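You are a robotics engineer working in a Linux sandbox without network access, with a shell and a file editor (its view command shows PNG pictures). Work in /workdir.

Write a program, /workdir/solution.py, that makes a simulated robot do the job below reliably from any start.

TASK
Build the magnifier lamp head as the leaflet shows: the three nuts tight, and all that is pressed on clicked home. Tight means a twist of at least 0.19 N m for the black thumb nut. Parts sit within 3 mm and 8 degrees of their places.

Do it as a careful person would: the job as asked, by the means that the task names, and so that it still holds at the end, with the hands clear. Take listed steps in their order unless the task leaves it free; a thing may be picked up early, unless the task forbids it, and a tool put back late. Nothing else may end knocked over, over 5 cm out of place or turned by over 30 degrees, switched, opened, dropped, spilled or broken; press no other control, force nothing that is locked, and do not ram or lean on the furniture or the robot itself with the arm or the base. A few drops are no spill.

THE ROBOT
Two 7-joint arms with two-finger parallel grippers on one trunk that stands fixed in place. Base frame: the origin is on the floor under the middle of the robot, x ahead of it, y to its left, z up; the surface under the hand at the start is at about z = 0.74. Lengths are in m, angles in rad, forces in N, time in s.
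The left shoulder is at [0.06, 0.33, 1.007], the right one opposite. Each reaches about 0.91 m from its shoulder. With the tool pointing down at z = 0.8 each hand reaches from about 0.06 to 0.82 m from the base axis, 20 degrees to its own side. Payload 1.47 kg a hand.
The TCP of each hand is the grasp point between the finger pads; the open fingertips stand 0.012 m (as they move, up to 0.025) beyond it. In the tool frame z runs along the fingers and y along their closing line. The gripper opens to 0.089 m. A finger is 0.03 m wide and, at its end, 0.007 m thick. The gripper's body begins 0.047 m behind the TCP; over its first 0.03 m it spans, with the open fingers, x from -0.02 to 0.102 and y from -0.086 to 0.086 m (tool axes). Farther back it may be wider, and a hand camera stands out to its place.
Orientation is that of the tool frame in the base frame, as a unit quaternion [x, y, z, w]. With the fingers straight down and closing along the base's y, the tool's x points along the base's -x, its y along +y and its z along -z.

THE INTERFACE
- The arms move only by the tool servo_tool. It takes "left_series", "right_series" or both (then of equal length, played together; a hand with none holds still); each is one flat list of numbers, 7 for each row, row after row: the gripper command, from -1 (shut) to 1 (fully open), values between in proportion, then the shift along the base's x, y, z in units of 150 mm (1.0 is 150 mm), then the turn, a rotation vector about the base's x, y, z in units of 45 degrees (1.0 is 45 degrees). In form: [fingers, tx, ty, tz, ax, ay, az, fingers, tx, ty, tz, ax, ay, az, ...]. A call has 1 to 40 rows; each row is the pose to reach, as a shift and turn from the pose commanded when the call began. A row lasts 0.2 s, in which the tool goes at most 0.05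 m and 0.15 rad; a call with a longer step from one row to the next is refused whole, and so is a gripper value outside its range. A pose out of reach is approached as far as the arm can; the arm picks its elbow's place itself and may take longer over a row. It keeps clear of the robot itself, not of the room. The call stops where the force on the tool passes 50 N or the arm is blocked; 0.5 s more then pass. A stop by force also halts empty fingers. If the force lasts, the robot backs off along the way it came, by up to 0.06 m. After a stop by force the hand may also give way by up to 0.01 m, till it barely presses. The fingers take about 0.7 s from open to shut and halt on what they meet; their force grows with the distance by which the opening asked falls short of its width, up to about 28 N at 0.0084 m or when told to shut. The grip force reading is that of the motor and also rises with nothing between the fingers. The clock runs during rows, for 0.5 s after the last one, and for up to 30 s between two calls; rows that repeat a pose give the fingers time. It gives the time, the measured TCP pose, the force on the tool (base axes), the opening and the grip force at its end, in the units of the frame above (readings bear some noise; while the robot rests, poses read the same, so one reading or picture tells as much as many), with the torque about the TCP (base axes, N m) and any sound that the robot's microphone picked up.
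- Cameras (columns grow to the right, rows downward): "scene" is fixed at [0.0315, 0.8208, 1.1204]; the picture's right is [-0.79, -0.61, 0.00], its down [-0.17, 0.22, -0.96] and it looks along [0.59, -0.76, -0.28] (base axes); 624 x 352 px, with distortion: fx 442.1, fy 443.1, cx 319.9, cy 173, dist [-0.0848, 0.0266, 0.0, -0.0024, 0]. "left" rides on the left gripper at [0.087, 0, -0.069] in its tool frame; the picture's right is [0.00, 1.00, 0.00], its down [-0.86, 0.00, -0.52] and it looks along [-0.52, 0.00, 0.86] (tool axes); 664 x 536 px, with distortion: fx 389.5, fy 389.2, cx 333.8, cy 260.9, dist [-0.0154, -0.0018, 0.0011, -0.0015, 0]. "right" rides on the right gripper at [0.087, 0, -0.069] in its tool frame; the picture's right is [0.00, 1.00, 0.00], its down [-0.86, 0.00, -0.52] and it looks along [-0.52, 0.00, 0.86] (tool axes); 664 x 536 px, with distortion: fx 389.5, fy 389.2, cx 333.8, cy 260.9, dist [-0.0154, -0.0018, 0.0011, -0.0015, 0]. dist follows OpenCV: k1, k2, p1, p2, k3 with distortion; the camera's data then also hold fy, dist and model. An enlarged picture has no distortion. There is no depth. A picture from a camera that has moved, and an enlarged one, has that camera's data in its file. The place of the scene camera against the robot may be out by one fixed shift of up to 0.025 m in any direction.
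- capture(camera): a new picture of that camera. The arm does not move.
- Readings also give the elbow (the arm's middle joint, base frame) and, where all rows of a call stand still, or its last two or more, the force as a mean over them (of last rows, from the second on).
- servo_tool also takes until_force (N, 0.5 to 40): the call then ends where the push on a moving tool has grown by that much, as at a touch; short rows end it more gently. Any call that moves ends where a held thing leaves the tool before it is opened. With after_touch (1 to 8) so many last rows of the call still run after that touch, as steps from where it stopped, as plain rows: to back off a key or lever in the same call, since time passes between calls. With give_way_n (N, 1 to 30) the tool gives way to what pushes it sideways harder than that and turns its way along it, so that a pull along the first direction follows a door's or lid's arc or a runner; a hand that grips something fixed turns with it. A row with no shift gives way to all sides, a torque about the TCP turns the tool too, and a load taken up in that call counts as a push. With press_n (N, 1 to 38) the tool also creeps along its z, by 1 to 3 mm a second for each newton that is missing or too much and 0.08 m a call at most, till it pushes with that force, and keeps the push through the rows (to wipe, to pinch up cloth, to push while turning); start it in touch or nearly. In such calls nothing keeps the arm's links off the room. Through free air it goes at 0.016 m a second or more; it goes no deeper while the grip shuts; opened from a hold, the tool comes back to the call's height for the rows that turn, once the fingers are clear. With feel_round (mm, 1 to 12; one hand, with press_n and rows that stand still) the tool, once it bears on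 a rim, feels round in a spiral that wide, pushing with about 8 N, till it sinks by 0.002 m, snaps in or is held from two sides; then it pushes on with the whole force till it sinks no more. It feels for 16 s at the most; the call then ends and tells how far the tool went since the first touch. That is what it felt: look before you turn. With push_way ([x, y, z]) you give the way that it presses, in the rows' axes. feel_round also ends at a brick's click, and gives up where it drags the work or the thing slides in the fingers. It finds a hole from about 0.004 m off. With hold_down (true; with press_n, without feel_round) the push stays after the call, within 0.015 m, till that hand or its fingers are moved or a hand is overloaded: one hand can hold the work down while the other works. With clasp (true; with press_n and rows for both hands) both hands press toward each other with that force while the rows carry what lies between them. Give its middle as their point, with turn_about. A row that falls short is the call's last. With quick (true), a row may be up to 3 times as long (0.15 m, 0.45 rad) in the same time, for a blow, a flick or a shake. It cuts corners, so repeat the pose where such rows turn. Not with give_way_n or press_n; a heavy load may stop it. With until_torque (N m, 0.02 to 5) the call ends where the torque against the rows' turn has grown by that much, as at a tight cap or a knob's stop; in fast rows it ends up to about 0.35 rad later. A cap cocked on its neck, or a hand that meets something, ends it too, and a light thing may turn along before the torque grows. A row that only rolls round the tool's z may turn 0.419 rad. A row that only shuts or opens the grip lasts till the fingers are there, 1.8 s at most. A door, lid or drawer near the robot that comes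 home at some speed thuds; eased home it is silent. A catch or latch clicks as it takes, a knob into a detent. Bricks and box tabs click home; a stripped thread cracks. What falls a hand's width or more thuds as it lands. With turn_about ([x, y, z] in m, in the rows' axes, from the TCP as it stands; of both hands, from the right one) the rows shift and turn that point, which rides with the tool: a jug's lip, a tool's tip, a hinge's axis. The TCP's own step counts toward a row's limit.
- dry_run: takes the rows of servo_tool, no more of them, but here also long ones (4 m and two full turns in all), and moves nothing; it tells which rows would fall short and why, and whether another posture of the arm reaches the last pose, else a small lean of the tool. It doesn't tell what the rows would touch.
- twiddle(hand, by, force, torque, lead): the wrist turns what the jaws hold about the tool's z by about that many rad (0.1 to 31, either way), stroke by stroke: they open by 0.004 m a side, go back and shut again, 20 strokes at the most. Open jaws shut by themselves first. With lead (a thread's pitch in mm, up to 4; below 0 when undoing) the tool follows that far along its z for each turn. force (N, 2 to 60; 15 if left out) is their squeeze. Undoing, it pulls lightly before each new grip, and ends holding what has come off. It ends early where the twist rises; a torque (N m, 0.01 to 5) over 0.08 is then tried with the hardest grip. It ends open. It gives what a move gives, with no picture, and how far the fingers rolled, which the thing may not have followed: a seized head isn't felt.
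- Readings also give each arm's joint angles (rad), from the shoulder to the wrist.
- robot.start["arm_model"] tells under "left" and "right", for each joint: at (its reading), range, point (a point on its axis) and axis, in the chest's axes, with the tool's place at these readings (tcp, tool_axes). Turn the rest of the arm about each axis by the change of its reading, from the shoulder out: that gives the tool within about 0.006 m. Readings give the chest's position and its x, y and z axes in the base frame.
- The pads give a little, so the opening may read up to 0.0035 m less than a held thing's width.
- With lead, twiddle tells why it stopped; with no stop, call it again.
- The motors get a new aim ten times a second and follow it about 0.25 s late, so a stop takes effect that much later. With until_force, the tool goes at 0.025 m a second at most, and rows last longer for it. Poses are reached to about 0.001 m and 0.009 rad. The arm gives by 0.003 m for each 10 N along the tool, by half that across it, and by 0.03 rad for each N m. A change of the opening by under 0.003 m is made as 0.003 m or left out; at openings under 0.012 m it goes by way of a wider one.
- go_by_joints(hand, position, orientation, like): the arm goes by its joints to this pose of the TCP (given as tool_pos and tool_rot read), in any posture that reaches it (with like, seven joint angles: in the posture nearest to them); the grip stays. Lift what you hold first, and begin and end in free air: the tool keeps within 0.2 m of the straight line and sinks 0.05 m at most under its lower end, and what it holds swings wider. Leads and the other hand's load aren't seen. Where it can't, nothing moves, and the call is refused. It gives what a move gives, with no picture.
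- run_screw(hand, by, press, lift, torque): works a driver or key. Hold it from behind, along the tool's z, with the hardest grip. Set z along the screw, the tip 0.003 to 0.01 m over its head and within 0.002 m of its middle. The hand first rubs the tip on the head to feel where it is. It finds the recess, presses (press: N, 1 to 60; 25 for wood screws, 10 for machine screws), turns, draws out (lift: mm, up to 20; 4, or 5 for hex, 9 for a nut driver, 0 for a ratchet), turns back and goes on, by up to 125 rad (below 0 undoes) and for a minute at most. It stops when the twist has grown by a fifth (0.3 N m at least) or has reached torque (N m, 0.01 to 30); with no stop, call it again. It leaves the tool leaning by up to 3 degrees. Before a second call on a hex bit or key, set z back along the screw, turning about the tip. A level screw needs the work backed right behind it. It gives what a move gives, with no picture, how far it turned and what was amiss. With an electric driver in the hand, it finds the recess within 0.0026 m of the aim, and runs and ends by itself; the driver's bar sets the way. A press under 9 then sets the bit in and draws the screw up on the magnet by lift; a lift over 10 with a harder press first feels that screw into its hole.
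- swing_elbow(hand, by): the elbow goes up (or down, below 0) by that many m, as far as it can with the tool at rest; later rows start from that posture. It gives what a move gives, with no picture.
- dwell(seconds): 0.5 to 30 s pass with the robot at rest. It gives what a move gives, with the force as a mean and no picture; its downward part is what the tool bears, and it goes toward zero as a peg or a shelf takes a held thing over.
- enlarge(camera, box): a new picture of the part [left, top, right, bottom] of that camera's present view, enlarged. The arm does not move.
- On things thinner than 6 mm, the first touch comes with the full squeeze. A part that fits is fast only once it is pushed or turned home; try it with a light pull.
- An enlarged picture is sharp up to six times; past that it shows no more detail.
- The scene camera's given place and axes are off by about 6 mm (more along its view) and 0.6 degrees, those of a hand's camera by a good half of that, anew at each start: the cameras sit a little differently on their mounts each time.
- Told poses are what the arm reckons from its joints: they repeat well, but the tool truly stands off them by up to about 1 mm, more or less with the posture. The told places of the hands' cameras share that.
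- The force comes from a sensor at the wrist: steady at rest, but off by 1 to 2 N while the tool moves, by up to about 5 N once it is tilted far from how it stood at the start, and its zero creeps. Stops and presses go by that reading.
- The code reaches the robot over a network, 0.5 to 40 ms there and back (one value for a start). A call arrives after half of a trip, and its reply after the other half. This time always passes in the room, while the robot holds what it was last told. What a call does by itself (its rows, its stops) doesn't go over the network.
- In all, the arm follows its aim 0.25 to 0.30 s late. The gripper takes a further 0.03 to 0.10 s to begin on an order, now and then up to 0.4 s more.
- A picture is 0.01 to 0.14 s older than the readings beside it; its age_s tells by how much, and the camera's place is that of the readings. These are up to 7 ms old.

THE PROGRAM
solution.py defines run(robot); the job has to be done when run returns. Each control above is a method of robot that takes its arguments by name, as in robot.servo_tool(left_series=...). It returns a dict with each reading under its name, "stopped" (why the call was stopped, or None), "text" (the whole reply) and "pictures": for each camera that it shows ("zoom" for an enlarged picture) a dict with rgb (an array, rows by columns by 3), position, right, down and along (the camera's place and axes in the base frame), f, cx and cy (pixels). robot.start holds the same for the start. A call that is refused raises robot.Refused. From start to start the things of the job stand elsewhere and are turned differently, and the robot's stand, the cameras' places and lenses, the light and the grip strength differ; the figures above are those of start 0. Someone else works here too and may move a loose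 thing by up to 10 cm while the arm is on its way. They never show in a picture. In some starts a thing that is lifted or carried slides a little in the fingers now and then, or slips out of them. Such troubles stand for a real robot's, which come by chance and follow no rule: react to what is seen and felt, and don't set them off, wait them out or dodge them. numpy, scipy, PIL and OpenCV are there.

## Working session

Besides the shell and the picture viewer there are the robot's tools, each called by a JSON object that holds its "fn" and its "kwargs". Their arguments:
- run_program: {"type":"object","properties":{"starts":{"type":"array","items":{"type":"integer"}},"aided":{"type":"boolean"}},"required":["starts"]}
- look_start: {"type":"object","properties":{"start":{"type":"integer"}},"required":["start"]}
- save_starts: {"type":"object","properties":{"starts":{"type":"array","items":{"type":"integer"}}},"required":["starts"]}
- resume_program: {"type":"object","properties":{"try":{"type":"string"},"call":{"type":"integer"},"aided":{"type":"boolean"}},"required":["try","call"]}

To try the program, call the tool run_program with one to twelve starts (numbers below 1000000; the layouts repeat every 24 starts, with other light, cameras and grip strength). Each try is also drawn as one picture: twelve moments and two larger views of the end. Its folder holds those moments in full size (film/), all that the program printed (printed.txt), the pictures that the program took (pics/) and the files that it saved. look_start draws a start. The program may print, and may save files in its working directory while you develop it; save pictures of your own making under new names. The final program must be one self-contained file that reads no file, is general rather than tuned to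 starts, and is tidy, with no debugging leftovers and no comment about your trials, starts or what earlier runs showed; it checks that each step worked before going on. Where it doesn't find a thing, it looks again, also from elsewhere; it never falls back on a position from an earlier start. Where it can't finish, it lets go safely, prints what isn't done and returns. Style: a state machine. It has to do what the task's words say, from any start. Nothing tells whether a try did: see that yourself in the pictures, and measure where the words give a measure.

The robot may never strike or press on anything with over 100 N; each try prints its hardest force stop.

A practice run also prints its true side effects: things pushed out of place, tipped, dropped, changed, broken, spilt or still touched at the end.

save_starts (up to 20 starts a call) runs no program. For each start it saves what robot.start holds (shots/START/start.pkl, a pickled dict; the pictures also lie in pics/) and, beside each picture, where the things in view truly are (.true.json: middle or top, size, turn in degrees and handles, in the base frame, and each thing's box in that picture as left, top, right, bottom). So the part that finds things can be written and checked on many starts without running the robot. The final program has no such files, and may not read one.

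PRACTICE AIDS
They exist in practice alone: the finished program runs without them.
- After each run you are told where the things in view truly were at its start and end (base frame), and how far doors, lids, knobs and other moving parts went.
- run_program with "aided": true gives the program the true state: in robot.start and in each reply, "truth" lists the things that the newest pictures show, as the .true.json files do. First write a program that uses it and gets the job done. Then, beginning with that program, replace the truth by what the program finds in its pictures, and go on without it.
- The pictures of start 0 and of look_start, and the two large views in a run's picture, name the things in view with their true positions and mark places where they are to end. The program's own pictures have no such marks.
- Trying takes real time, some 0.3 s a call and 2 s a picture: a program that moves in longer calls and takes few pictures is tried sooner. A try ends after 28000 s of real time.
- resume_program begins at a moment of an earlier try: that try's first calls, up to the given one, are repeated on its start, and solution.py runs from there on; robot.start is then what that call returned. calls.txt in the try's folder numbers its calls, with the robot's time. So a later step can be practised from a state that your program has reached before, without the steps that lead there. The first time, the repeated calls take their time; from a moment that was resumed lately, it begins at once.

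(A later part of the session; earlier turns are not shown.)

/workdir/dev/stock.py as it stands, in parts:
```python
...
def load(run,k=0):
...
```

{"fn": "run_program", "kwargs": {"starts": [20,21,22,23,50,51,52,53,54,55,56,58], "aided": false}}

```text
start 20: the program ran to its end; ended at 2876 s after 2254 calls; force stops 0; side effects: none; picture: runs/045_start20/film.png
truly, at the start (base frame, m): cushion ring middle [0.639, -0.389, 0.754], turned 114.0 degrees; magnifier lens middle [0.509, -0.414, 0.757], turned -18.0 degrees; clamp ring middle [0.741, -0.233, 0.756], turned -90.0 degrees; black thumb nut middle [0.471, -0.126, 0.747], turned 37.0 degrees; black thumb nut middle [0.782, -0.421, 0.757], turned -61.0 degrees; black thumb nut middle [0.764, -0.349, 0.757], turned -88.0 degrees; yellow bulb unit middle [0.577, 0.088, 0.759], turned 113.0 degrees; yellow bulb unit middle [0.565, 0.327, 0.759], turned -162.0 degrees; yellow bulb unit middle [0.53, 0.314, 0.759], turned 72.0 degrees; purple bulb unit middle [0.503, 0.172, 0.759], turned 108.0 degrees; purple bulb unit middle [0.683, 0.082, 0.759], turned -96.0 degrees; purple bulb unit middle [0.594, 0.369, 0.749], turned -104.0 degrees; lamp driver middle [0.521, -0.199, 0.76], turned 161.0 degrees; red plug-in fuse middle [0.606, -0.268, 0.759], turned -90.0 degrees; neck hood middle [0.769, 0.037, 0.768], turned -90.0 degrees; dimmer knob middle [0.769, -0.121, 0.758], turned -90.0 degrees
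truly, at the end (base frame, m): cushion ring middle [0.602, -0.042, 0.762], turned 146.0 degrees; magnifier lens middle [0.603, -0.042, 0.774], turned 30.0 degrees; clamp ring middle [0.612, -0.042, 0.788], turned -91.0 degrees; black thumb nut middle [0.572, -0.093, 0.792], turned 13.0 degrees; black thumb nut middle [0.663, -0.043, 0.792], turned -63.0 degrees; black thumb nut middle [0.574, 0.011, 0.792], turned -83.0 degrees; yellow bulb unit middle [0.601, -0.126, 0.767], turned 93.0 degrees; yellow bulb unit middle [0.531, 0.002, 0.767], turned 161.0 degrees; yellow bulb unit middle [0.676, -0.002, 0.767], turned 51.0 degrees; purple bulb unit middle [0.675, -0.086, 0.767], turned 72.0 degrees; purple bulb unit middle [0.605, 0.042, 0.767], turned -104.0 degrees; purple bulb unit middle [0.529, -0.082, 0.767], turned -168.0 degrees; lamp driver middle [0.734, -0.045, 0.769], turned 89.0 degrees; red plug-in fuse middle [0.766, -0.046, 0.768], turned -91.0 degrees; neck hood middle [0.746, -0.045, 0.777], turned -91.0 degrees; dimmer knob middle [0.746, -0.045, 0.794], turned -80.0 degrees
PICK: the right hand did not get where it was sent
CHOOSE: no magnifier lens is in sight
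CHOOSE: no magnifier lens is in sight
The lamp head is built.

start 21: the program ran to its end; ended at 2670 s after 2104 calls; force stops 0; side effects: none; picture: runs/045_start21/film.png
truly, at the start (base frame, m): cushion ring middle [0.756, -0.28, 0.754], turned -101.0 degrees; magnifier lens middle [0.627, -0.26, 0.757], turned -171.0 degrees; clamp ring middle [0.741, -0.133, 0.756], turned -90.0 degrees; black thumb nut middle [0.533, -0.325, 0.757], turned 53.0 degrees; black thumb nut middle [0.521, -0.099, 0.757], turned 25.0 degrees; black thumb nut middle [0.501, -0.271, 0.757], turned 52.0 degrees; yellow bulb unit middle [0.587, 0.192, 0.759], turned 100.0 degrees; yellow bulb unit middle [0.685, 0.188, 0.759], turned 90.0 degrees; yellow bulb unit middle [0.508, 0.327, 0.759], turned -81.0 degrees; purple bulb unit middle [0.487, 0.395, 0.759], turned 106.0 degrees; purple bulb unit middle [0.467, 0.453, 0.749], turned 93.0 degrees; purple bulb unit middle [0.553, 0.477, 0.749], turned 118.0 degrees; lamp driver middle [0.489, -0.173, 0.76], turned 80.0 degrees; red plug-in fuse middle [0.65, -0.167, 0.755], turned -78.0 degrees; neck hood middle [0.769, 0.137, 0.768], turned -90.0 degrees; dimmer knob middle [0.769, -0.021, 0.758], turned -90.0 degrees
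truly, at the end (base frame, m): cushion ring middle [0.603, 0.059, 0.762], turned -68.0 degrees; magnifier lens middle [0.603, 0.059, 0.774], turned -139.0 degrees; clamp ring middle [0.614, 0.059, 0.788], turned -90.0 degrees; black thumb nut middle [0.663, 0.058, 0.792], turned 70.0 degrees; black thumb nut middle [0.573, 0.007, 0.792], turned 10.0 degrees; black thumb nut middle [0.573, 0.111, 0.792], turned 66.0 degrees; yellow bulb unit middle [0.531, 0.101, 0.767], turned 72.0 degrees; yellow bulb unit middle [0.603, -0.025, 0.767], turned 56.0 degrees; yellow bulb unit middle [0.676, 0.1, 0.767], turned -104.0 degrees; purple bulb unit middle [0.53, 0.017, 0.767], turned 59.0 degrees; purple bulb unit middle [0.676, 0.016, 0.767], turned -95.0 degrees; purple bulb unit middle [0.604, 0.143, 0.767], turned -43.0 degrees; lamp driver middle [0.734, 0.058, 0.769], turned 90.0 degrees; red plug-in fuse middle [0.766, 0.058, 0.768], turned 90.0 degrees; neck hood middle [0.746, 0.058, 0.777], turned -90.0 degrees; dimmer knob middle [0.746, 0.058, 0.794], turned -85.0 degrees
INSPECT: the yellow bulb unit is not where it was
The lamp head is built.

start 22: the program ran to its end; ended at 3049 s after 2370 calls; force stops 0; side effects: none; picture: runs/045_start22/film.png
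truly, at the start (base frame, m): cushion ring middle [0.787, -0.355, 0.754], turned 20.0 degrees; magnifier lens middle [0.646, -0.343, 0.757], turned -42.0 degrees; clamp ring middle [0.741, -0.183, 0.756], turned -90.0 degrees; black thumb nut middle [0.468, -0.009, 0.747], turned 162.0 degrees; black thumb nut middle [0.561, -0.134, 0.757], turned -38.0 degrees; black thumb nut middle [0.496, -0.269, 0.757], turned -12.0 degrees; yellow bulb unit middle [0.539, 0.147, 0.759], turned -90.0 degrees; yellow bulb unit middle [0.539, 0.328, 0.759], turned 73.0 degrees; yellow bulb unit middle [0.475, 0.403, 0.749], turned 152.0 degrees; purple bulb unit middle [0.493, 0.326, 0.759], turned 21.0 degrees; purple bulb unit middle [0.636, 0.22, 0.759], turned 15.0 degrees; purple bulb unit middle [0.507, 0.282, 0.759], turned -98.0 degrees; lamp driver middle [0.606, -0.153, 0.76], turned -90.0 degrees; red plug-in fuse middle [0.585, -0.243, 0.755], turned -59.0 degrees; neck hood middle [0.476, 0.182, 0.766], turned -164.0 degrees; dimmer knob middle [0.654, -0.172, 0.758], turned 160.0 degrees
truly, at the end (base frame, m): magnifier lens middle [0.604, 0.009, 0.774], turned 5.0 degrees; clamp ring middle [0.614, 0.008, 0.788], turned -90.0 degrees; black thumb nut middle [0.574, 0.06, 0.792], turned 139.0 degrees; black thumb nut middle [0.574, -0.044, 0.792], turned -43.0 degrees; black thumb nut middle [0.664, 0.008, 0.792], turned -12.0 degrees; yellow bulb unit middle [0.531, 0.05, 0.767], turned -92.0 degrees; yellow bulb unit middle [0.604, -0.076, 0.767], turned 59.0 degrees; yellow bulb unit middle [0.677, 0.05, 0.767], turned -167.0 degrees; purple bulb unit middle [0.604, 0.092, 0.767], turned -3.0 degrees; purple bulb unit middle [0.677, -0.034, 0.767],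 turned -4.0 degrees; purple bulb unit middle [0.531, -0.034, 0.767], turned -123.0 degrees; lamp driver middle [0.735, 0.008, 0.769], turned -90.0 degrees; neck hood middle [0.747, 0.008, 0.777], turned -90.0 degrees; dimmer knob middle [0.747, 0.008, 0.794], turned 175.0 degrees; diffuser ring middle [0.604, 0.008, 0.782], turned -34.0 degrees; blue plug middle [0.58, -0.589, 0.746], turned 90.0 degrees
ALIGN: the fingers hold 0.0 mm, not the cushion ring
INSPECT: the thumb nut is not where it was
ALIGN: the neck hood has moved in the fingers
ALIGN: the neck hood has moved in the fingers
ALIGN: the diffuser ring has moved in the fingers
The lamp head is built.

start 23: the program ran to its end; ended at 2826 s after 2192 calls; force stops 0; side effects: none; picture: runs/045_start23/film.png
truly, at the start (base frame, m): cushion ring middle [0.685, -0.392, 0.754], turned -141.0 degrees; magnifier lens middle [0.418, -0.391, 0.757], turned -169.0 degrees; clamp ring middle [0.641, -0.233, 0.756], turned -90.0 degrees; black thumb nut middle [0.373, -0.103, 0.747], turned -142.0 degrees; black thumb nut middle [0.401, -0.231, 0.757], turned 22.0 degrees; black thumb nut middle [0.549, -0.295, 0.757], turned -106.0 degrees; yellow bulb unit middle [0.439, 0.097, 0.759], turned -90.0 degrees; yellow bulb unit middle [0.392, 0.219, 0.759], turned -30.0 degrees; yellow bulb unit middle [0.476, 0.372, 0.749], turned -52.0 degrees; purple bulb unit middle [0.367, 0.045, 0.749], turned 62.0 degrees; purple bulb unit middle [0.429, 0.372, 0.749], turned 120.0 degrees; purple bulb unit middle [0.429, 0.268, 0.759], turned 91.0 degrees; lamp driver middle [0.583, -0.46, 0.755], turned 79.0 degrees; red plug-in fuse middle [0.42, -0.305, 0.755], turned -143.0 degrees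; neck hood middle [0.669, 0.037, 0.768], turned -90.0 degrees; dimmer knob middle [0.669, -0.121, 0.758], turned -90.0 degrees
truly, at the end (base frame, m): cushion ring middle [0.503, -0.042, 0.762], turned -105.0 degrees; magnifier lens middle [0.504, -0.042, 0.774], turned -129.0 degrees; clamp ring middle [0.514, -0.042, 0.788], turned -91.0 degrees; black thumb nut middle [0.474, 0.011, 0.792], turned -151.0 degrees; black thumb nut middle [0.563, -0.044, 0.792], turned 12.0 degrees; black thumb nut middle [0.472, -0.093, 0.792], turned -101.0 degrees; yellow bulb unit middle [0.431, 0.002, 0.767], turned 177.0 degrees; yellow bulb unit middle [0.577, -0.002, 0.767], turned -49.0 degrees; yellow bulb unit middle [0.501, -0.126, 0.767], turned -71.0 degrees; purple bulb unit middle [0.429, -0.082, 0.767], turned -69.0 degrees; purple bulb unit middle [0.505, 0.042, 0.767], turned -63.0 degrees; purple bulb unit middle [0.575, -0.086, 0.767], turned 57.0 degrees; red plug-in fuse middle [0.666, -0.046, 0.768], turned 89.0 degrees; neck hood middle [0.646, -0.046, 0.777], turned -92.0 degrees; dimmer knob middle [0.646, -0.046, 0.794], turned -76.0 degrees; diffuser ring middle [0.503, -0.042, 0.782], turned -127.0 degrees
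INSPECT: the yellow bulb unit is not where it was
ALIGN: the yellow bulb unit has moved in the fingers
The lamp head is built.

start 50: the program ran to its end; ended at 3020 s after 2336 calls; force stops 0; side effects: none; picture: runs/045_start50/film.png
truly, at the start (base frame, m): cushion ring middle [0.746, -0.273, 0.754], turned -90.0 degrees; magnifier lens middle [0.601, -0.279, 0.757], turned 58.0 degrees; clamp ring middle [0.741, -0.133, 0.756], turned -90.0 degrees; black thumb nut middle [0.471, -0.248, 0.752], turned -90.0 degrees; black thumb nut middle [0.531, -0.143, 0.757], turned -90.0 degrees; black thumb nut middle [0.502, -0.185, 0.757], turned -54.0 degrees; yellow bulb unit middle [0.567, 0.191, 0.759], turned -72.0 degrees; yellow bulb unit middle [0.495, 0.474, 0.749], turned 31.0 degrees; yellow bulb unit middle [0.468, 0.436, 0.749], turned 89.0 degrees; purple bulb unit middle [0.466, 0.089, 0.749], turned 167.0 degrees; purple bulb unit middle [0.537, 0.467, 0.749], turned 92.0 degrees; purple bulb unit middle [0.521, 0.388, 0.759], turned 19.0 degrees; lamp driver middle [0.828, -0.268, 0.756], turned 121.0 degrees; red plug-in fuse middle [0.498, -0.301, 0.755], turned 154.0 degrees; neck hood middle [0.769, 0.137, 0.768], turned -90.0 degrees; dimmer knob middle [0.769, -0.021, 0.758], turned -90.0 degrees
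truly, at the end (base frame, m): cushion ring middle [0.605, 0.058, 0.762], turned -58.0 degrees; magnifier lens middle [0.605, 0.058, 0.774], turned 87.0 degrees; clamp ring middle [0.615, 0.059, 0.788], turned -91.0 degrees; black thumb nut middle [0.574, 0.007, 0.792], turned -44.0 degrees; black thumb nut middle [0.575, 0.111, 0.792], turned -99.0 degrees; black thumb nut middle [0.665, 0.058, 0.792], turned -59.0 degrees; yellow bulb unit middle [0.604, -0.025, 0.767], turned -87.0 degrees; yellow bulb unit middle [0.532, 0.101, 0.767], turned -105.0 degrees; yellow bulb unit middle [0.678, 0.1, 0.767], turned -29.0 degrees; purple bulb unit middle [0.532, 0.017, 0.767], turned 43.0 degrees; purple bulb unit middle [0.605, 0.143, 0.767], turned 48.0 degrees; purple bulb unit middle [0.677, 0.016, 0.767], turned -10.0 degrees; neck hood middle [0.748, 0.058, 0.777], turned -90.0 degrees; dimmer knob middle [0.748, 0.058, 0.794], turned -85.0 degrees; diffuser ring middle [0.605, 0.059, 0.782], turned 139.0 degrees
ALIGN: it found no way there; nothing moved
The lamp head is built.

start 51: the program ran to its end; ended at 2480 s after 2027 calls; force stops 0; side effects: none; picture: runs/045_start51/film.png
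truly, at the start (base frame, m): cushion ring middle [0.785, -0.181, 0.754], turned 164.0 degrees; magnifier lens middle [0.621, -0.173, 0.757], turned -90.0 degrees; clamp ring middle [0.741, -0.033, 0.756], turned -90.0 degrees; black thumb nut middle [0.503, 0.025, 0.757], turned 44.0 degrees; black thumb nut middle [0.531, -0.043, 0.757], turned -90.0 degrees; black thumb nut middle [0.504, -0.104, 0.757], turned -65.0 degrees; yellow bulb unit middle [0.648, 0.307, 0.759], turned -165.0 degrees; yellow bulb unit middle [0.505, 0.402, 0.759], turned -180.0 degrees; yellow bulb unit middle [0.466, 0.391, 0.749], turned -95.0 degrees; purple bulb unit middle [0.496, 0.519, 0.759], turned -160.0 degrees; purple bulb unit middle [0.539, 0.473, 0.759], turned -27.0 degrees; purple bulb unit middle [0.49, 0.582, 0.749], turned 8.0 degrees; lamp driver middle [0.594, 0.021, 0.76], turned 30.0 degrees; red plug-in fuse middle [0.606, -0.068, 0.759], turned -90.0 degrees; neck hood middle [0.769, 0.237, 0.768], turned -90.0 degrees; dimmer knob middle [0.645, -0.034, 0.758], turned -127.0 degrees
truly, at the end (base frame, m): cushion ring middle [0.603, 0.157, 0.762], turned -167.0 degrees; magnifier lens middle [0.604, 0.158, 0.774], turned -63.0 degrees; clamp ring middle [0.614, 0.158, 0.788], turned -90.0 degrees; black thumb nut middle [0.664, 0.158, 0.792], turned 32.0 degrees; black thumb nut middle [0.574, 0.106, 0.792], turned -107.0 degrees; black thumb nut middle [0.573, 0.21, 0.792], turned -53.0 degrees; yellow bulb unit middle [0.531, 0.2, 0.767], turned 179.0 degrees; yellow bulb unit middle [0.676, 0.2, 0.767], turned 170.0 degrees; yellow bulb unit middle [0.604, 0.074, 0.767], turned -158.0 degrees; purple bulb unit middle [0.603, 0.242, 0.767], turned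 165.0 degrees; purple bulb unit middle [0.676, 0.116, 0.767], turned -62.0 degrees; purple bulb unit middle [0.531, 0.116, 0.767], turned -66.0 degrees; lamp driver middle [0.735, 0.158, 0.769], turned 90.0 degrees; red plug-in fuse middle [0.767, 0.158, 0.768], turned -90.0 degrees; neck hood middle [0.747, 0.158, 0.777], turned -90.0 degrees; dimmer knob middle [0.747, 0.158, 0.794], turned -108.0 degrees
The lamp head is built.

start 52: the program ran to its end; ended at 2722 s after 2177 calls; force stops 0; side effects: none; picture: runs/045_start52/film.png
truly, at the start (base frame, m): cushion ring middle [0.74, -0.235, 0.754], turned 90.0 degrees; magnifier lens middle [0.621, -0.223, 0.757], turned -90.0 degrees; clamp ring middle [0.741, -0.083, 0.756], turned -90.0 degrees; black thumb nut middle [0.561, -0.04, 0.757], turned -86.0 degrees; black thumb nut middle [0.569, -0.305, 0.749], turned 17.0 degrees; black thumb nut middle [0.606, -0.126, 0.757], turned -21.0 degrees; yellow bulb unit middle [0.539, 0.247, 0.759], turned -90.0 degrees; yellow bulb unit middle [0.647, 0.504, 0.759], turned -136.0 degrees; yellow bulb unit middle [0.488, 0.237, 0.759], turned 155.0 degrees; purple bulb unit middle [0.473, 0.334, 0.749], turned 47.0 degrees; purple bulb unit middle [0.496, 0.463, 0.759], turned -163.0 degrees; purple bulb unit middle [0.489, 0.375, 0.759], turned -97.0 degrees; lamp driver middle [0.466, -0.096, 0.75], turned 80.0 degrees; red plug-in fuse middle [0.537, -0.099, 0.755], turned -2.0 degrees; neck hood middle [0.769, 0.187, 0.768], turned -90.0 degrees; dimmer knob middle [0.475, 0.099, 0.752], turned -12.0 degrees
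truly, at the end (base frame, m): cushion ring middle [0.604, 0.108, 0.762], turned 121.0 degrees; magnifier lens middle [0.604, 0.108, 0.774], turned -58.0 degrees; clamp ring middle [0.615, 0.108, 0.788], turned -90.0 degrees; black thumb nut middle [0.574, 0.16, 0.792], turned -83.0 degrees; black thumb nut middle [0.664, 0.109, 0.792], turned 70.0 degrees; black thumb nut middle [0.575, 0.056, 0.792], turned -25.0 degrees; yellow bulb unit middle [0.531, 0.15, 0.767], turned -104.0 degrees; yellow bulb unit middle [0.605, 0.024, 0.767], turned -178.0 degrees; yellow bulb unit middle [0.677, 0.151, 0.767], turned 157.0 degrees; purple bulb unit middle [0.532, 0.066, 0.767], turned 21.0 degrees; purple bulb unit middle [0.604, 0.192, 0.767], turned 168.0 degrees; purple bulb unit middle [0.677, 0.067, 0.767], turned -78.0 degrees; lamp driver middle [0.735, 0.109, 0.769], turned 90.0 degrees; red plug-in fuse middle [0.767, 0.109, 0.768], turned 90.0 degrees; neck hood middle [0.747, 0.109, 0.777], turned -90.0 degrees; dimmer knob middle [0.747, 0.109, 0.794], turned 7.0 degrees
PICK: the left hand did not get where it was sent
The lamp head is built.

start 53: the program ran to its end; ended at 2520 s after 1970 calls; force stops 0; side effects: none; picture: runs/045_start53/film.png
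truly, at the start (base frame, m): cushion ring middle [0.779, -0.214, 0.754], turned 13.0 degrees; magnifier lens middle [0.574, -0.128, 0.757], turned -2.0 degrees; clamp ring middle [0.721, -0.026, 0.756], turned -84.0 degrees; black thumb nut middle [0.514, 0.015, 0.757], turned -42.0 degrees; black thumb nut middle [0.531, -0.043, 0.757], turned -90.0 degrees; black thumb nut middle [0.497, -0.144, 0.757], turned -119.0 degrees; yellow bulb unit middle [0.562, 0.286, 0.759], turned 75.0 degrees; yellow bulb unit middle [0.561, 0.476, 0.759], turned 129.0 degrees; yellow bulb unit middle [0.617, 0.573, 0.749], turned -126.0 degrees; purple bulb unit middle [0.537, 0.427, 0.759], turned -73.0 degrees; purple bulb unit middle [0.487, 0.573, 0.749], turned 75.0 degrees; purple bulb unit middle [0.51, 0.473, 0.759], turned -156.0 degrees; lamp driver middle [0.622, 0.002, 0.76], turned -168.0 degrees; red plug-in fuse middle [0.686, -0.137, 0.755], turned -82.0 degrees; neck hood middle [0.769, 0.237, 0.768], turned -90.0 degrees; dimmer knob middle [0.769, 0.079, 0.758], turned -90.0 degrees
truly, at the end (base frame, m): magnifier lens middle [0.604, 0.159, 0.774], turned 43.0 degrees; clamp ring middle [0.613, 0.158, 0.788], turned -90.0 degrees; black thumb nut middle [0.664, 0.159, 0.792], turned -40.0 degrees; black thumb nut middle [0.574, 0.106, 0.792], turned -96.0 degrees; black thumb nut middle [0.573, 0.21, 0.792], turned -113.0 degrees; yellow bulb unit middle [0.604, 0.074, 0.767], turned 48.0 degrees; yellow bulb unit middle [0.531, 0.2, 0.767], turned 99.0 degrees; yellow bulb unit middle [0.676, 0.201, 0.767], turned -8.0 degrees; purple bulb unit middle [0.677, 0.117, 0.767], turned -100.0 degrees; purple bulb unit middle [0.531, 0.116, 0.767], turned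 24.0 degrees; purple bulb unit middle [0.603, 0.242, 0.767], turned 174.0 degrees; lamp driver middle [0.735, 0.159, 0.769], turned -90.0 degrees; neck hood middle [0.747, 0.159, 0.777], turned -90.0 degrees; dimmer knob middle [0.747, 0.159, 0.794], turned -87.0 degrees; diffuser ring middle [0.604, 0.158, 0.782], turned -121.0 degrees; blue plug middle [0.58, -0.439, 0.746], turned 90.0 degrees
The lamp head is built.

start 54: the program ran to its end; ended at 2857 s after 2238 calls; force stops 0; side effects: none; picture: runs/045_start54/film.png
truly, at the start (base frame, m): cushion ring middle [0.746, -0.323, 0.754], turned -90.0 degrees; magnifier lens middle [0.621, -0.323, 0.757], turned -90.0 degrees; clamp ring middle [0.741, -0.183, 0.756], turned -90.0 degrees; black thumb nut middle [0.475, -0.174, 0.749], turned 50.0 degrees; black thumb nut middle [0.603, -0.193, 0.757], turned -157.0 degrees; black thumb nut middle [0.541, -0.355, 0.757], turned 42.0 degrees; yellow bulb unit middle [0.539, 0.147, 0.759], turned -90.0 degrees; yellow bulb unit middle [0.467, 0.398, 0.749], turned 169.0 degrees; yellow bulb unit middle [0.498, 0.25, 0.759], turned -108.0 degrees; purple bulb unit middle [0.473, -0.125, 0.749], turned 92.0 degrees; purple bulb unit middle [0.466, 0.353, 0.749], turned -88.0 degrees; purple bulb unit middle [0.558, 0.398, 0.759], turned 131.0 degrees; lamp driver middle [0.469, 0.104, 0.75], turned 2.0 degrees; red plug-in fuse middle [0.569, -0.251, 0.755], turned 119.0 degrees; neck hood middle [0.769, 0.087, 0.768], turned -90.0 degrees; dimmer knob middle [0.769, -0.071, 0.758], turned -90.0 degrees
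truly, at the end (base frame, m): cushion ring middle [0.602, 0.008, 0.762], turned -61.0 degrees; magnifier lens middle [0.603, 0.007, 0.774], turned -62.0 degrees; clamp ring middle [0.613, 0.007, 0.788], turned -91.0 degrees; black thumb nut middle [0.573, 0.06, 0.792], turned 137.0 degrees; black thumb nut middle [0.571, -0.044, 0.792], turned -167.0 degrees; black thumb nut middle [0.662, 0.006, 0.792], turned 44.0 degrees; yellow bulb unit middle [0.53, 0.051, 0.767], turned -94.0 degrees; yellow bulb unit middle [0.601, -0.076, 0.767], turned 107.0 degrees; yellow bulb unit middle [0.676, 0.048, 0.767], turned -128.0 degrees; purple bulb unit middle [0.674, -0.036, 0.767], turned -127.0 degrees; purple bulb unit middle [0.529, -0.033, 0.767], turned -9.0 degrees; purple bulb unit middle [0.604, 0.092, 0.767], turned 94.0 degrees; lamp driver middle [0.733, 0.005, 0.769], turned 89.0 degrees; neck hood middle [0.745, 0.005, 0.777], turned -91.0 degrees; dimmer knob middle [0.745, 0.005, 0.794], turned -93.0 degrees; diffuser ring middle [0.602, 0.008, 0.782], turned -107.0 degrees
ALIGN: the purple bulb unit has moved in the fingers
The lamp head is built.

start 55: the program ran to its end; ended at 2705 s after 2129 calls; force stops 0; side effects: none; picture: runs/045_start55/film.png
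truly, at the start (base frame, m): cushion ring middle [0.746, -0.223, 0.754], turned -90.0 degrees; magnifier lens middle [0.621, -0.223, 0.757], turned -90.0 degrees; clamp ring middle [0.676, -0.082, 0.756], turned 105.0 degrees; black thumb nut middle [0.576, -0.033, 0.757], turned 179.0 degrees; black thumb nut middle [0.489, -0.085, 0.757], turned 165.0 degrees; black thumb nut middle [0.531, -0.202, 0.757], turned 19.0 degrees; yellow bulb unit middle [0.648, 0.239, 0.759], turned 52.0 degrees; yellow bulb unit middle [0.459, 0.08, 0.749], turned 85.0 degrees; yellow bulb unit middle [0.506, 0.41, 0.759], turned -29.0 degrees; purple bulb unit middle [0.56, 0.337, 0.759], turned 26.0 degrees; purple bulb unit middle [0.557, 0.525, 0.749], turned 17.0 degrees; purple bulb unit middle [0.465, 0.305, 0.749], turned 100.0 degrees; lamp driver middle [0.774, -0.305, 0.757], turned 118.0 degrees; red plug-in fuse middle [0.572, -0.15, 0.755], turned 106.0 degrees; neck hood middle [0.769, 0.187, 0.768], turned -90.0 degrees; dimmer knob middle [0.798, -0.033, 0.758], turned 179.0 degrees
truly, at the end (base frame, m): cushion ring middle [0.603, 0.107, 0.762], turned -61.0 degrees; magnifier lens middle [0.603, 0.108, 0.774], turned -62.0 degrees; clamp ring middle [0.598, 0.099, 0.788], turned 150.0 degrees; black thumb nut middle [0.573, 0.056, 0.792], turned 156.0 degrees; black thumb nut middle [0.663, 0.107, 0.792], turned 161.0 degrees; black thumb nut middle [0.573, 0.16, 0.792], turned 30.0 degrees; yellow bulb unit middle [0.603, 0.023, 0.767], turned 36.0 degrees; yellow bulb unit middle [0.676, 0.149, 0.767], turned 3.0 degrees; yellow bulb unit middle [0.531, 0.15, 0.767], turned -68.0 degrees; purple bulb unit middle [0.53, 0.066, 0.767], turned 0.0 degrees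; purple bulb unit middle [0.604, 0.191, 0.767], turned -144.0 degrees; purple bulb unit middle [0.676, 0.065, 0.767], turned 13.0 degrees; lamp driver middle [0.734, 0.107, 0.769], turned 90.0 degrees; red plug-in fuse middle [0.766, 0.107, 0.768], turned 90.0 degrees; neck hood middle [0.746, 0.107, 0.777], turned -90.0 degrees; dimmer knob middle [0.746, 0.107, 0.794], turned -167.0 degrees
The lamp head is built.

start 56: the program ran to its end; ended at 3071 s after 2556 calls; force stops 0; side effects: none; picture: runs/045_start56/film.png
truly, at the start (base frame, m): cushion ring middle [0.746, -0.273, 0.754], turned -90.0 degrees; magnifier lens middle [0.497, -0.283, 0.757], turned -24.0 degrees; clamp ring middle [0.741, -0.133, 0.756], turned -90.0 degrees; black thumb nut middle [0.473, 0.02, 0.747], turned 141.0 degrees; black thumb nut middle [0.626, -0.322, 0.757], turned -40.0 degrees; black thumb nut middle [0.644, -0.157, 0.757], turned 68.0 degrees; yellow bulb unit middle [0.539, 0.197, 0.759], turned -90.0 degrees; yellow bulb unit middle [0.539, 0.362, 0.759], turned 54.0 degrees; yellow bulb unit middle [0.468, 0.326, 0.749], turned 91.0 degrees; purple bulb unit middle [0.476, 0.283, 0.749], turned -104.0 degrees; purple bulb unit middle [0.628, 0.477, 0.749], turned 125.0 degrees; purple bulb unit middle [0.499, 0.377, 0.759], turned -47.0 degrees; lamp driver middle [0.566, -0.136, 0.76], turned -33.0 degrees; red plug-in fuse middle [0.641, -0.235, 0.755], turned -127.0 degrees; neck hood middle [0.769, 0.137, 0.768], turned -90.0 degrees; dimmer knob middle [0.769, -0.021, 0.758], turned -90.0 degrees
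truly, at the end (base frame, m): cushion ring middle [0.604, 0.062, 0.762], turned -61.0 degrees; magnifier lens middle [0.604, 0.062, 0.774], turned 5.0 degrees; clamp ring middle [0.614, 0.06, 0.788], turned -92.0 degrees; black thumb nut middle [0.575, 0.114, 0.792], turned 143.0 degrees; black thumb nut middle [0.664, 0.06, 0.792], turned -2.0 degrees; black thumb nut middle [0.572, 0.01, 0.791], turned -137.0 degrees; yellow bulb unit middle [0.532, 0.105, 0.767], turned -105.0 degrees; yellow bulb unit middle [0.601, -0.023, 0.767], turned -9.0 degrees; yellow bulb unit middle [0.677, 0.101, 0.767], turned -171.0 degrees; purple bulb unit middle [0.675, 0.017, 0.767], turned -131.0 degrees; purple bulb unit middle [0.53, 0.021, 0.767], turned 77.0 degrees; purple bulb unit middle [0.606, 0.145, 0.767], turned -78.0 degrees; lamp driver middle [0.734, 0.058, 0.769], turned -92.0 degrees; neck hood middle [0.746, 0.057, 0.777], turned -92.0 degrees; dimmer knob middle [0.746, 0.057, 0.794], turned -86.0 degrees; diffuser ring middle [0.604, 0.061, 0.782], turned -122.0 degrees
INSPECT: the purple bulb unit is not where it was
The lamp head is built.

start 58: the program ran to its end; ended at 2663 s after 2094 calls; force stops 0; side effects: none; picture: runs/045_start58/film.png
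truly, at the start (base frame, m): cushion ring middle [0.76, -0.275, 0.754], turned 3.0 degrees; magnifier lens middle [0.563, -0.289, 0.757], turned 10.0 degrees; clamp ring middle [0.741, -0.133, 0.756], turned -90.0 degrees; black thumb nut middle [0.632, -0.097, 0.757], turned 135.0 degrees; black thumb nut middle [0.476, -0.078, 0.749], turned -2.0 degrees; black thumb nut middle [0.644, -0.245, 0.757], turned 64.0 degrees; yellow bulb unit middle [0.539, 0.197, 0.759], turned -90.0 degrees; yellow bulb unit middle [0.499, 0.311, 0.759], turned 55.0 degrees; yellow bulb unit middle [0.668, 0.467, 0.749], turned 1.0 degrees; purple bulb unit middle [0.511, 0.247, 0.759], turned 145.0 degrees; purple bulb unit middle [0.502, 0.404, 0.759], turned -90.0 degrees; purple bulb unit middle [0.499, 0.21, 0.759], turned 13.0 degrees; lamp driver middle [0.46, -0.136, 0.753], turned 111.0 degrees; red plug-in fuse middle [0.626, -0.15, 0.755], turned 171.0 degrees; neck hood middle [0.769, 0.137, 0.768], turned -90.0 degrees; dimmer knob middle [0.769, -0.021, 0.758], turned -90.0 degrees
truly, at the end (base frame, m): cushion ring middle [0.604, 0.057, 0.762], turned 32.0 degrees; magnifier lens middle [0.604, 0.057, 0.774], turned 41.0 degrees; clamp ring middle [0.615, 0.058, 0.788], turned -90.0 degrees; black thumb nut middle [0.574, 0.006, 0.792], turned 135.0 degrees; black thumb nut middle [0.574, 0.11, 0.792], turned 20.0 degrees; black thumb nut middle [0.664, 0.057, 0.792], turned 62.0 degrees; yellow bulb unit middle [0.604, -0.026, 0.767], turned -140.0 degrees; yellow bulb unit middle [0.531, 0.1, 0.767], turned 39.0 degrees; yellow bulb unit middle [0.677, 0.099, 0.767], turned -129.0 degrees; purple bulb unit middle [0.604, 0.142, 0.767], turned 141.0 degrees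; purple bulb unit middle [0.531, 0.016, 0.767], turned -136.0 degrees; purple bulb unit middle [0.676, 0.015, 0.767], turned -31.0 degrees; lamp driver middle [0.735, 0.057, 0.769], turned -90.0 degrees; red plug-in fuse middle [0.767, 0.057, 0.768], turned 90.0 degrees; neck hood middle [0.747, 0.057, 0.777], turned -90.0 degrees; dimmer knob middle [0.747, 0.057, 0.794], turned -94.0 degrees
The lamp head is built.
```

```bash
cd /workdir; md5sum solution.py; ls runs/045_start20 runs/045_start20/film; ls runs/045_start20/pics | wc -l; for d in runs/045_*; do echo "$d: $(cat $d/printed.txt | tr '\n' '|')"; done
```

```text
59aafb68c37e141da35e9b247187c049  solution.py
runs/045_start20:
calls.txt
film
film.png
pics
printed.txt
solution.py

runs/045_start20/film:
00_0s.png
01_48s.png
02_141s.png
03_221s.png
04_470s.png
05_724s.png
06_990s.png
07_1219s.png
08_1666s.png
09_2051s.png
10_2654s.png
11_2876s.png
576
runs/045_start20: PICK: the right hand did not get where it was sent|CHOOSE: no magnifier lens is in sight|CHOOSE: no magnifier lens is in sight|The lamp head is built.|
runs/045_start21: INSPECT: the yellow bulb unit is not where it was|The lamp head is built.|
runs/045_start22: ALIGN: the fingers hold 0.0 mm, not the cushion ring|INSPECT: the thumb nut is not where it was|ALIGN: the neck hood has moved in the fingers|ALIGN: the neck hood has moved in the fingers|ALIGN: the diffuser ring has moved in the fingers|The lamp head is built.|
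runs/045_start23: INSPECT: the yellow bulb unit is not where it was|ALIGN: the yellow bulb unit has moved in the fingers|The lamp head is built.|
runs/045_start50: ALIGN: it found no way there; nothing moved|The lamp head is built.|
runs/045_start51: The lamp head is built.|
runs/045_start52: PICK: the left hand did not get where it was sent|The lamp head is built.|
runs/045_start53: The lamp head is built.|
runs/045_start54: ALIGN: the purple bulb unit has moved in the fingers|The lamp head is built.|
runs/045_start55: The lamp head is built.|
runs/045_start56: INSPECT: the purple bulb unit is not where it was|The lamp head is built.|
runs/045_start58: The lamp head is built.|
```

View /workdir/runs/045_start20/film.png

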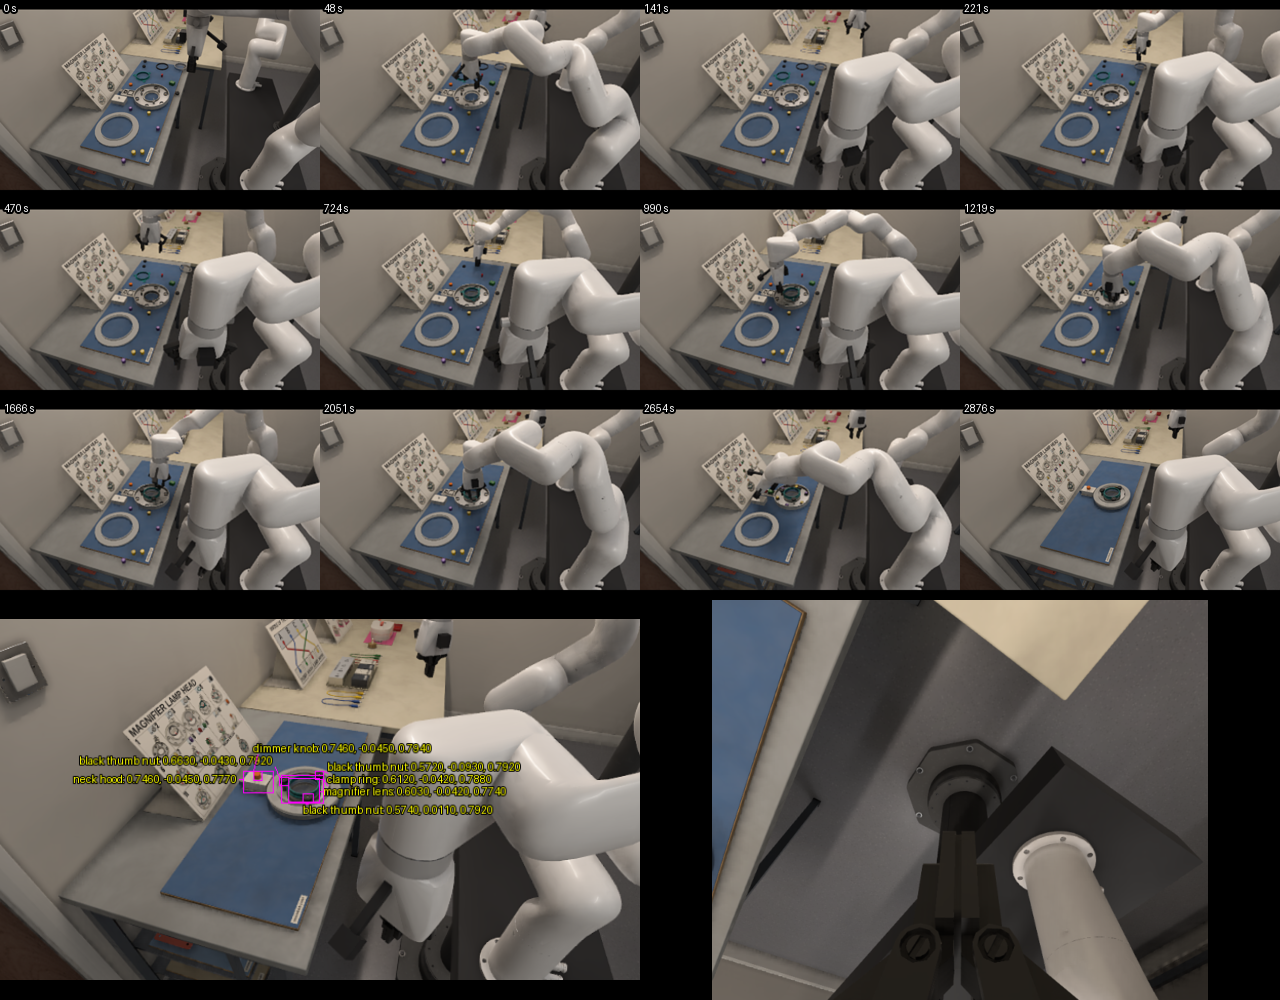

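```bash
cd /workdir; python3 - <<'EOF'
import glob,cv2,numpy as np
ims=[]
for d in sorted(glob.glob('runs/045_*')):
    f=sorted(glob.glob(d+'/film/*.png'))[-1]
    im=cv2.imread(f); print(d,f.split('/')[-1],im.shape)
    h,w=im.shape[:2]
    c=im[int(h*.2):int(h*.95),int(w*.15):int(w*.72)]
    c=cv2.resize(c,(480,int(480*c.shape[0]/c.shape[1])),interpolation=cv2.INTER_CUBIC)
    cv2.putText(c,d.split('_')[-1],(5,20),0,0.7,(0,255,255),2); ims.append(c)
cv2.imwrite('/tmp/ends045.png',np.vstack([np.hstack(ims[i:i+4]) for i in range(0,12,4)]))
EOF
head -3 runs/045_start20/calls.txt; ls runs/045_start20/pics | tail -4
```

```text
runs/045_start20 11_2876s.png (400, 640, 3)
runs/045_start21 11_2670s.png (400, 640, 3)
runs/045_start22 11_3049s.png (400, 640, 3)
runs/045_start23 11_2826s.png (400, 640, 3)
runs/045_start50 11_3020s.png (400, 640, 3)
runs/045_start51 11_2480s.png (400, 640, 3)
runs/045_start52 11_2722s.png (400, 640, 3)
runs/045_start53 11_2520s.png (400, 640, 3)
runs/045_start54 11_2857s.png (400, 640, 3)
runs/045_start55 11_2705s.png (400, 640, 3)
runs/045_start56 11_3071s.png (400, 640, 3)
runs/045_start58 11_2663s.png (400, 640, 3)
1 3.4 s servo_tool
2 4.8 s swing_elbow
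3 5.8 s servo_tool
899_zoom.json
899_zoom.png
953_zoom.json
953_zoom.png
```

View /tmp/ends045.png

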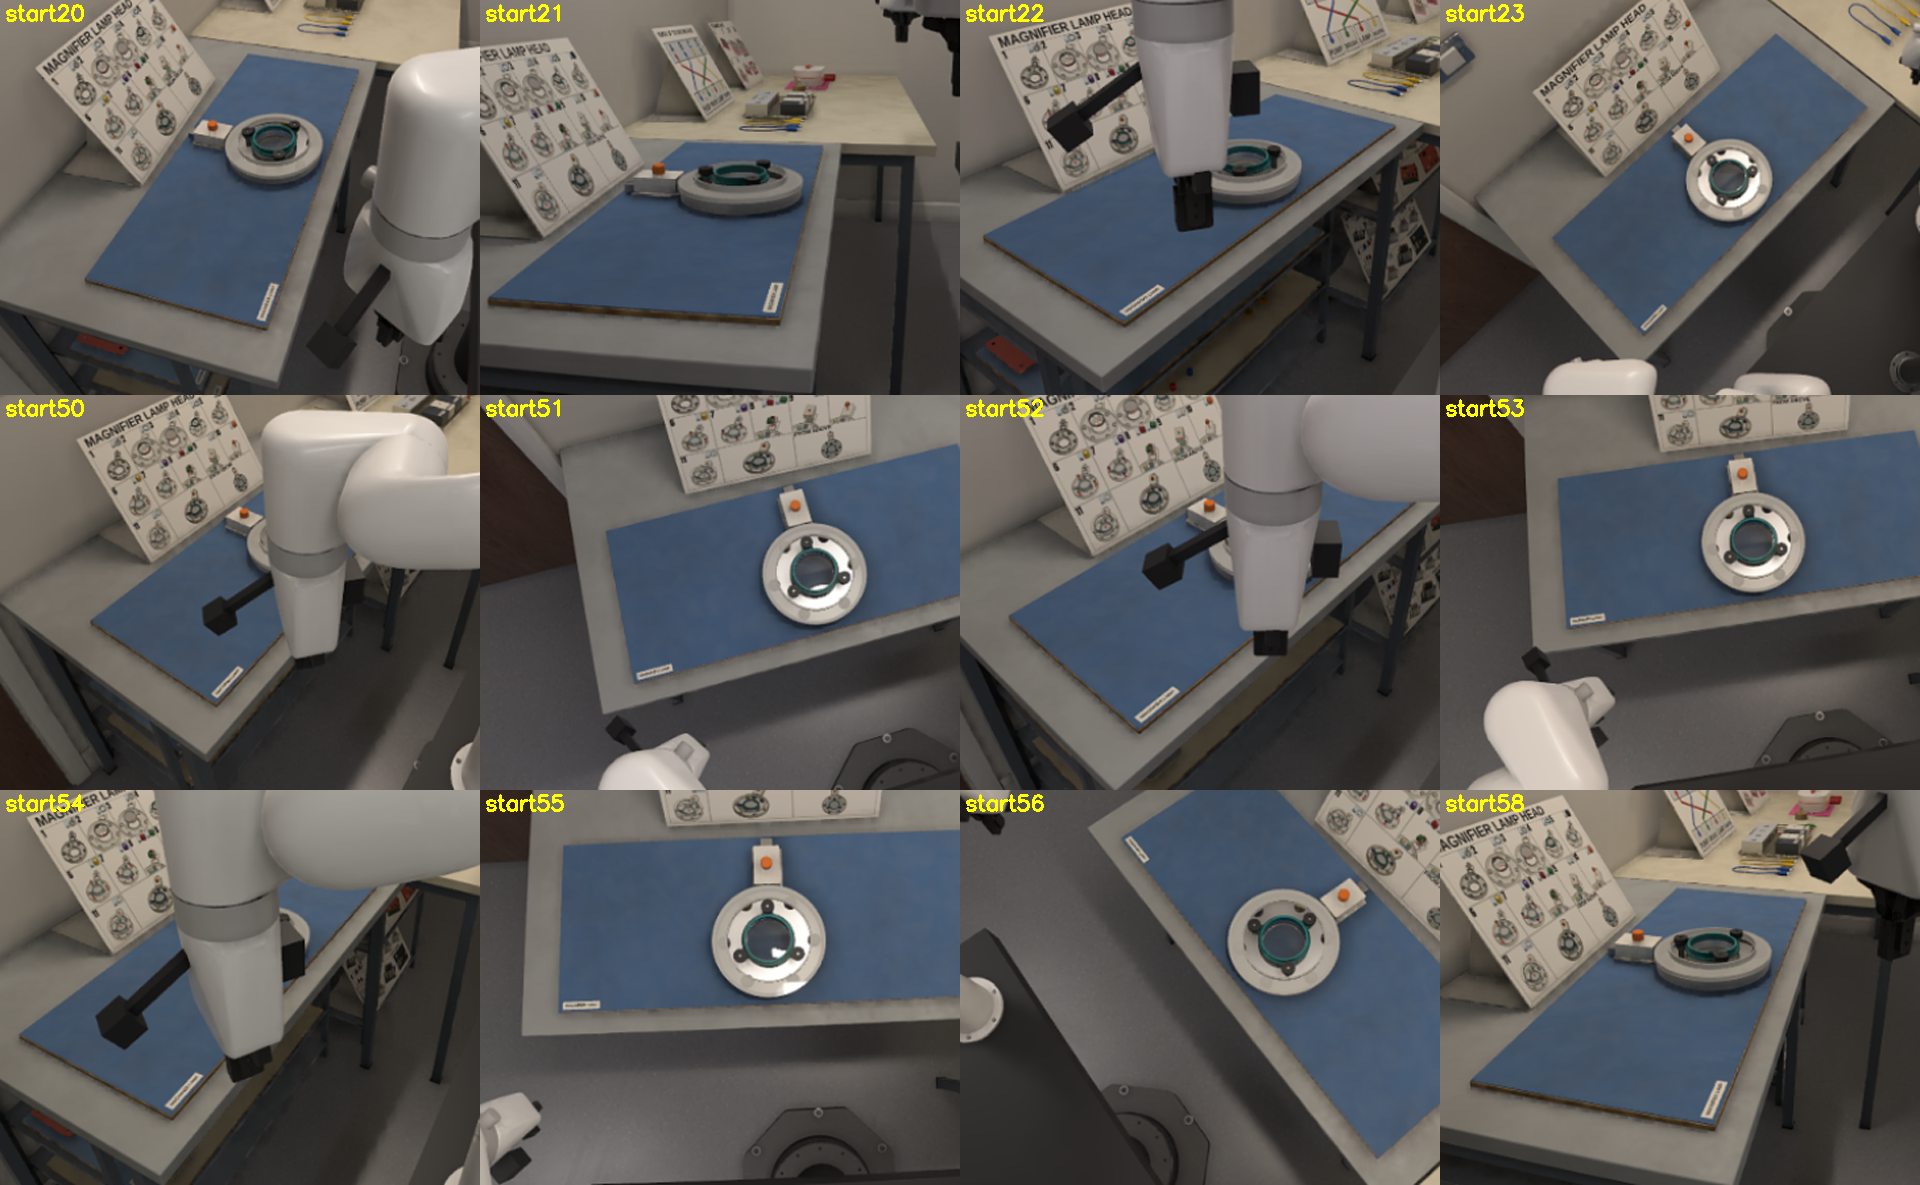

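```bash
cd /workdir; cat runs/045_start20/pics/899_zoom.json | head -c 600; echo; cat > /tmp/hidden.py <<'EOF'
import glob,json,cv2,numpy as np,re
knob={20:(746,-45),21:(746,58),22:(747,8),23:(646,-46),50:(748,58),51:(747,158),52:(747,109),53:(747,159),54:(745,5),55:(746,107),56:(746,57),58:(747,57)}
def proj(j,p):
    d=np.array(p)-j['position']; z=d@j['along']
    return np.array([d@j['right']/z*j['f']+j['cx'], d@j['down']/z*j['f']+j['cy']]),z
out=[]
for s,(x,y) in knob.items():
    fs=sorted(glob.glob(f'runs/045_start{s}/pics/*_zoom.json'),key=lambda f:int(f.split('/')[-1].split('_')[0]))
    best=None
    for f in fs[-75:]:
        j=json.load(open(f)); j={k:(np.array(v) if isinstance(v,list) else v) for k,v in j.items()}
        c,z=proj(j,(x/1e3,y/1e3,0.775))
        if z<0.05: continue
        im=cv2.imread(f.replace('.json','.png')); h,w=im.shape[:2]; r=int(0.045*j['f']/z)
        if not(r*.7<c[0]<w-r*.7 and r*.7<c[1]<h-r*.7): continue
        pad=cv2.copyMakeBorder(im,r,r,r,r,0); crop=pad[int(c[1]):int(c[1])+2*r,int(c[0]):int(c[0])+2*r]
        hsv=cv2.cvtColor(crop,cv2.COLOR_BGR2HSV)
        g=((abs(hsv[...,0].astype(int)-62)<13)&(hsv[...,1]>60)).mean(); rd=(((hsv[...,0]<4)|(hsv[...,0]>170))&(hsv[...,1]>90)).mean()
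        if g>0.03 and rd>0.004: best=(f,crop)
    im=cv2.resize(best[1],(320,320)) if best else np.zeros((320,320,3),np.uint8)
    cv2.putText(im,f"{s} #{best[0].split('/')[-1].split('_')[0] if best else '-'}",(5,20),0,0.7,(0,255,255),2); out.append(im)
cv2.imwrite('/tmp/hidden.png',np.vstack([np.hstack(out[i:i+4]) for i in range(0,12,4)]))
EOF
python3 /tmp/hidden.py
```

```text
{"position": [0.6146, -0.0563, 0.9063], "right": [-0.8647, -0.5023, 0.0005], "down": [-0.431, 0.7423, 0.5131], "along": [-0.2581, 0.4435, -0.8583], "f": 379.8, "cx": 332.1, "cy": 261.8, "age_s": 0.112}
```

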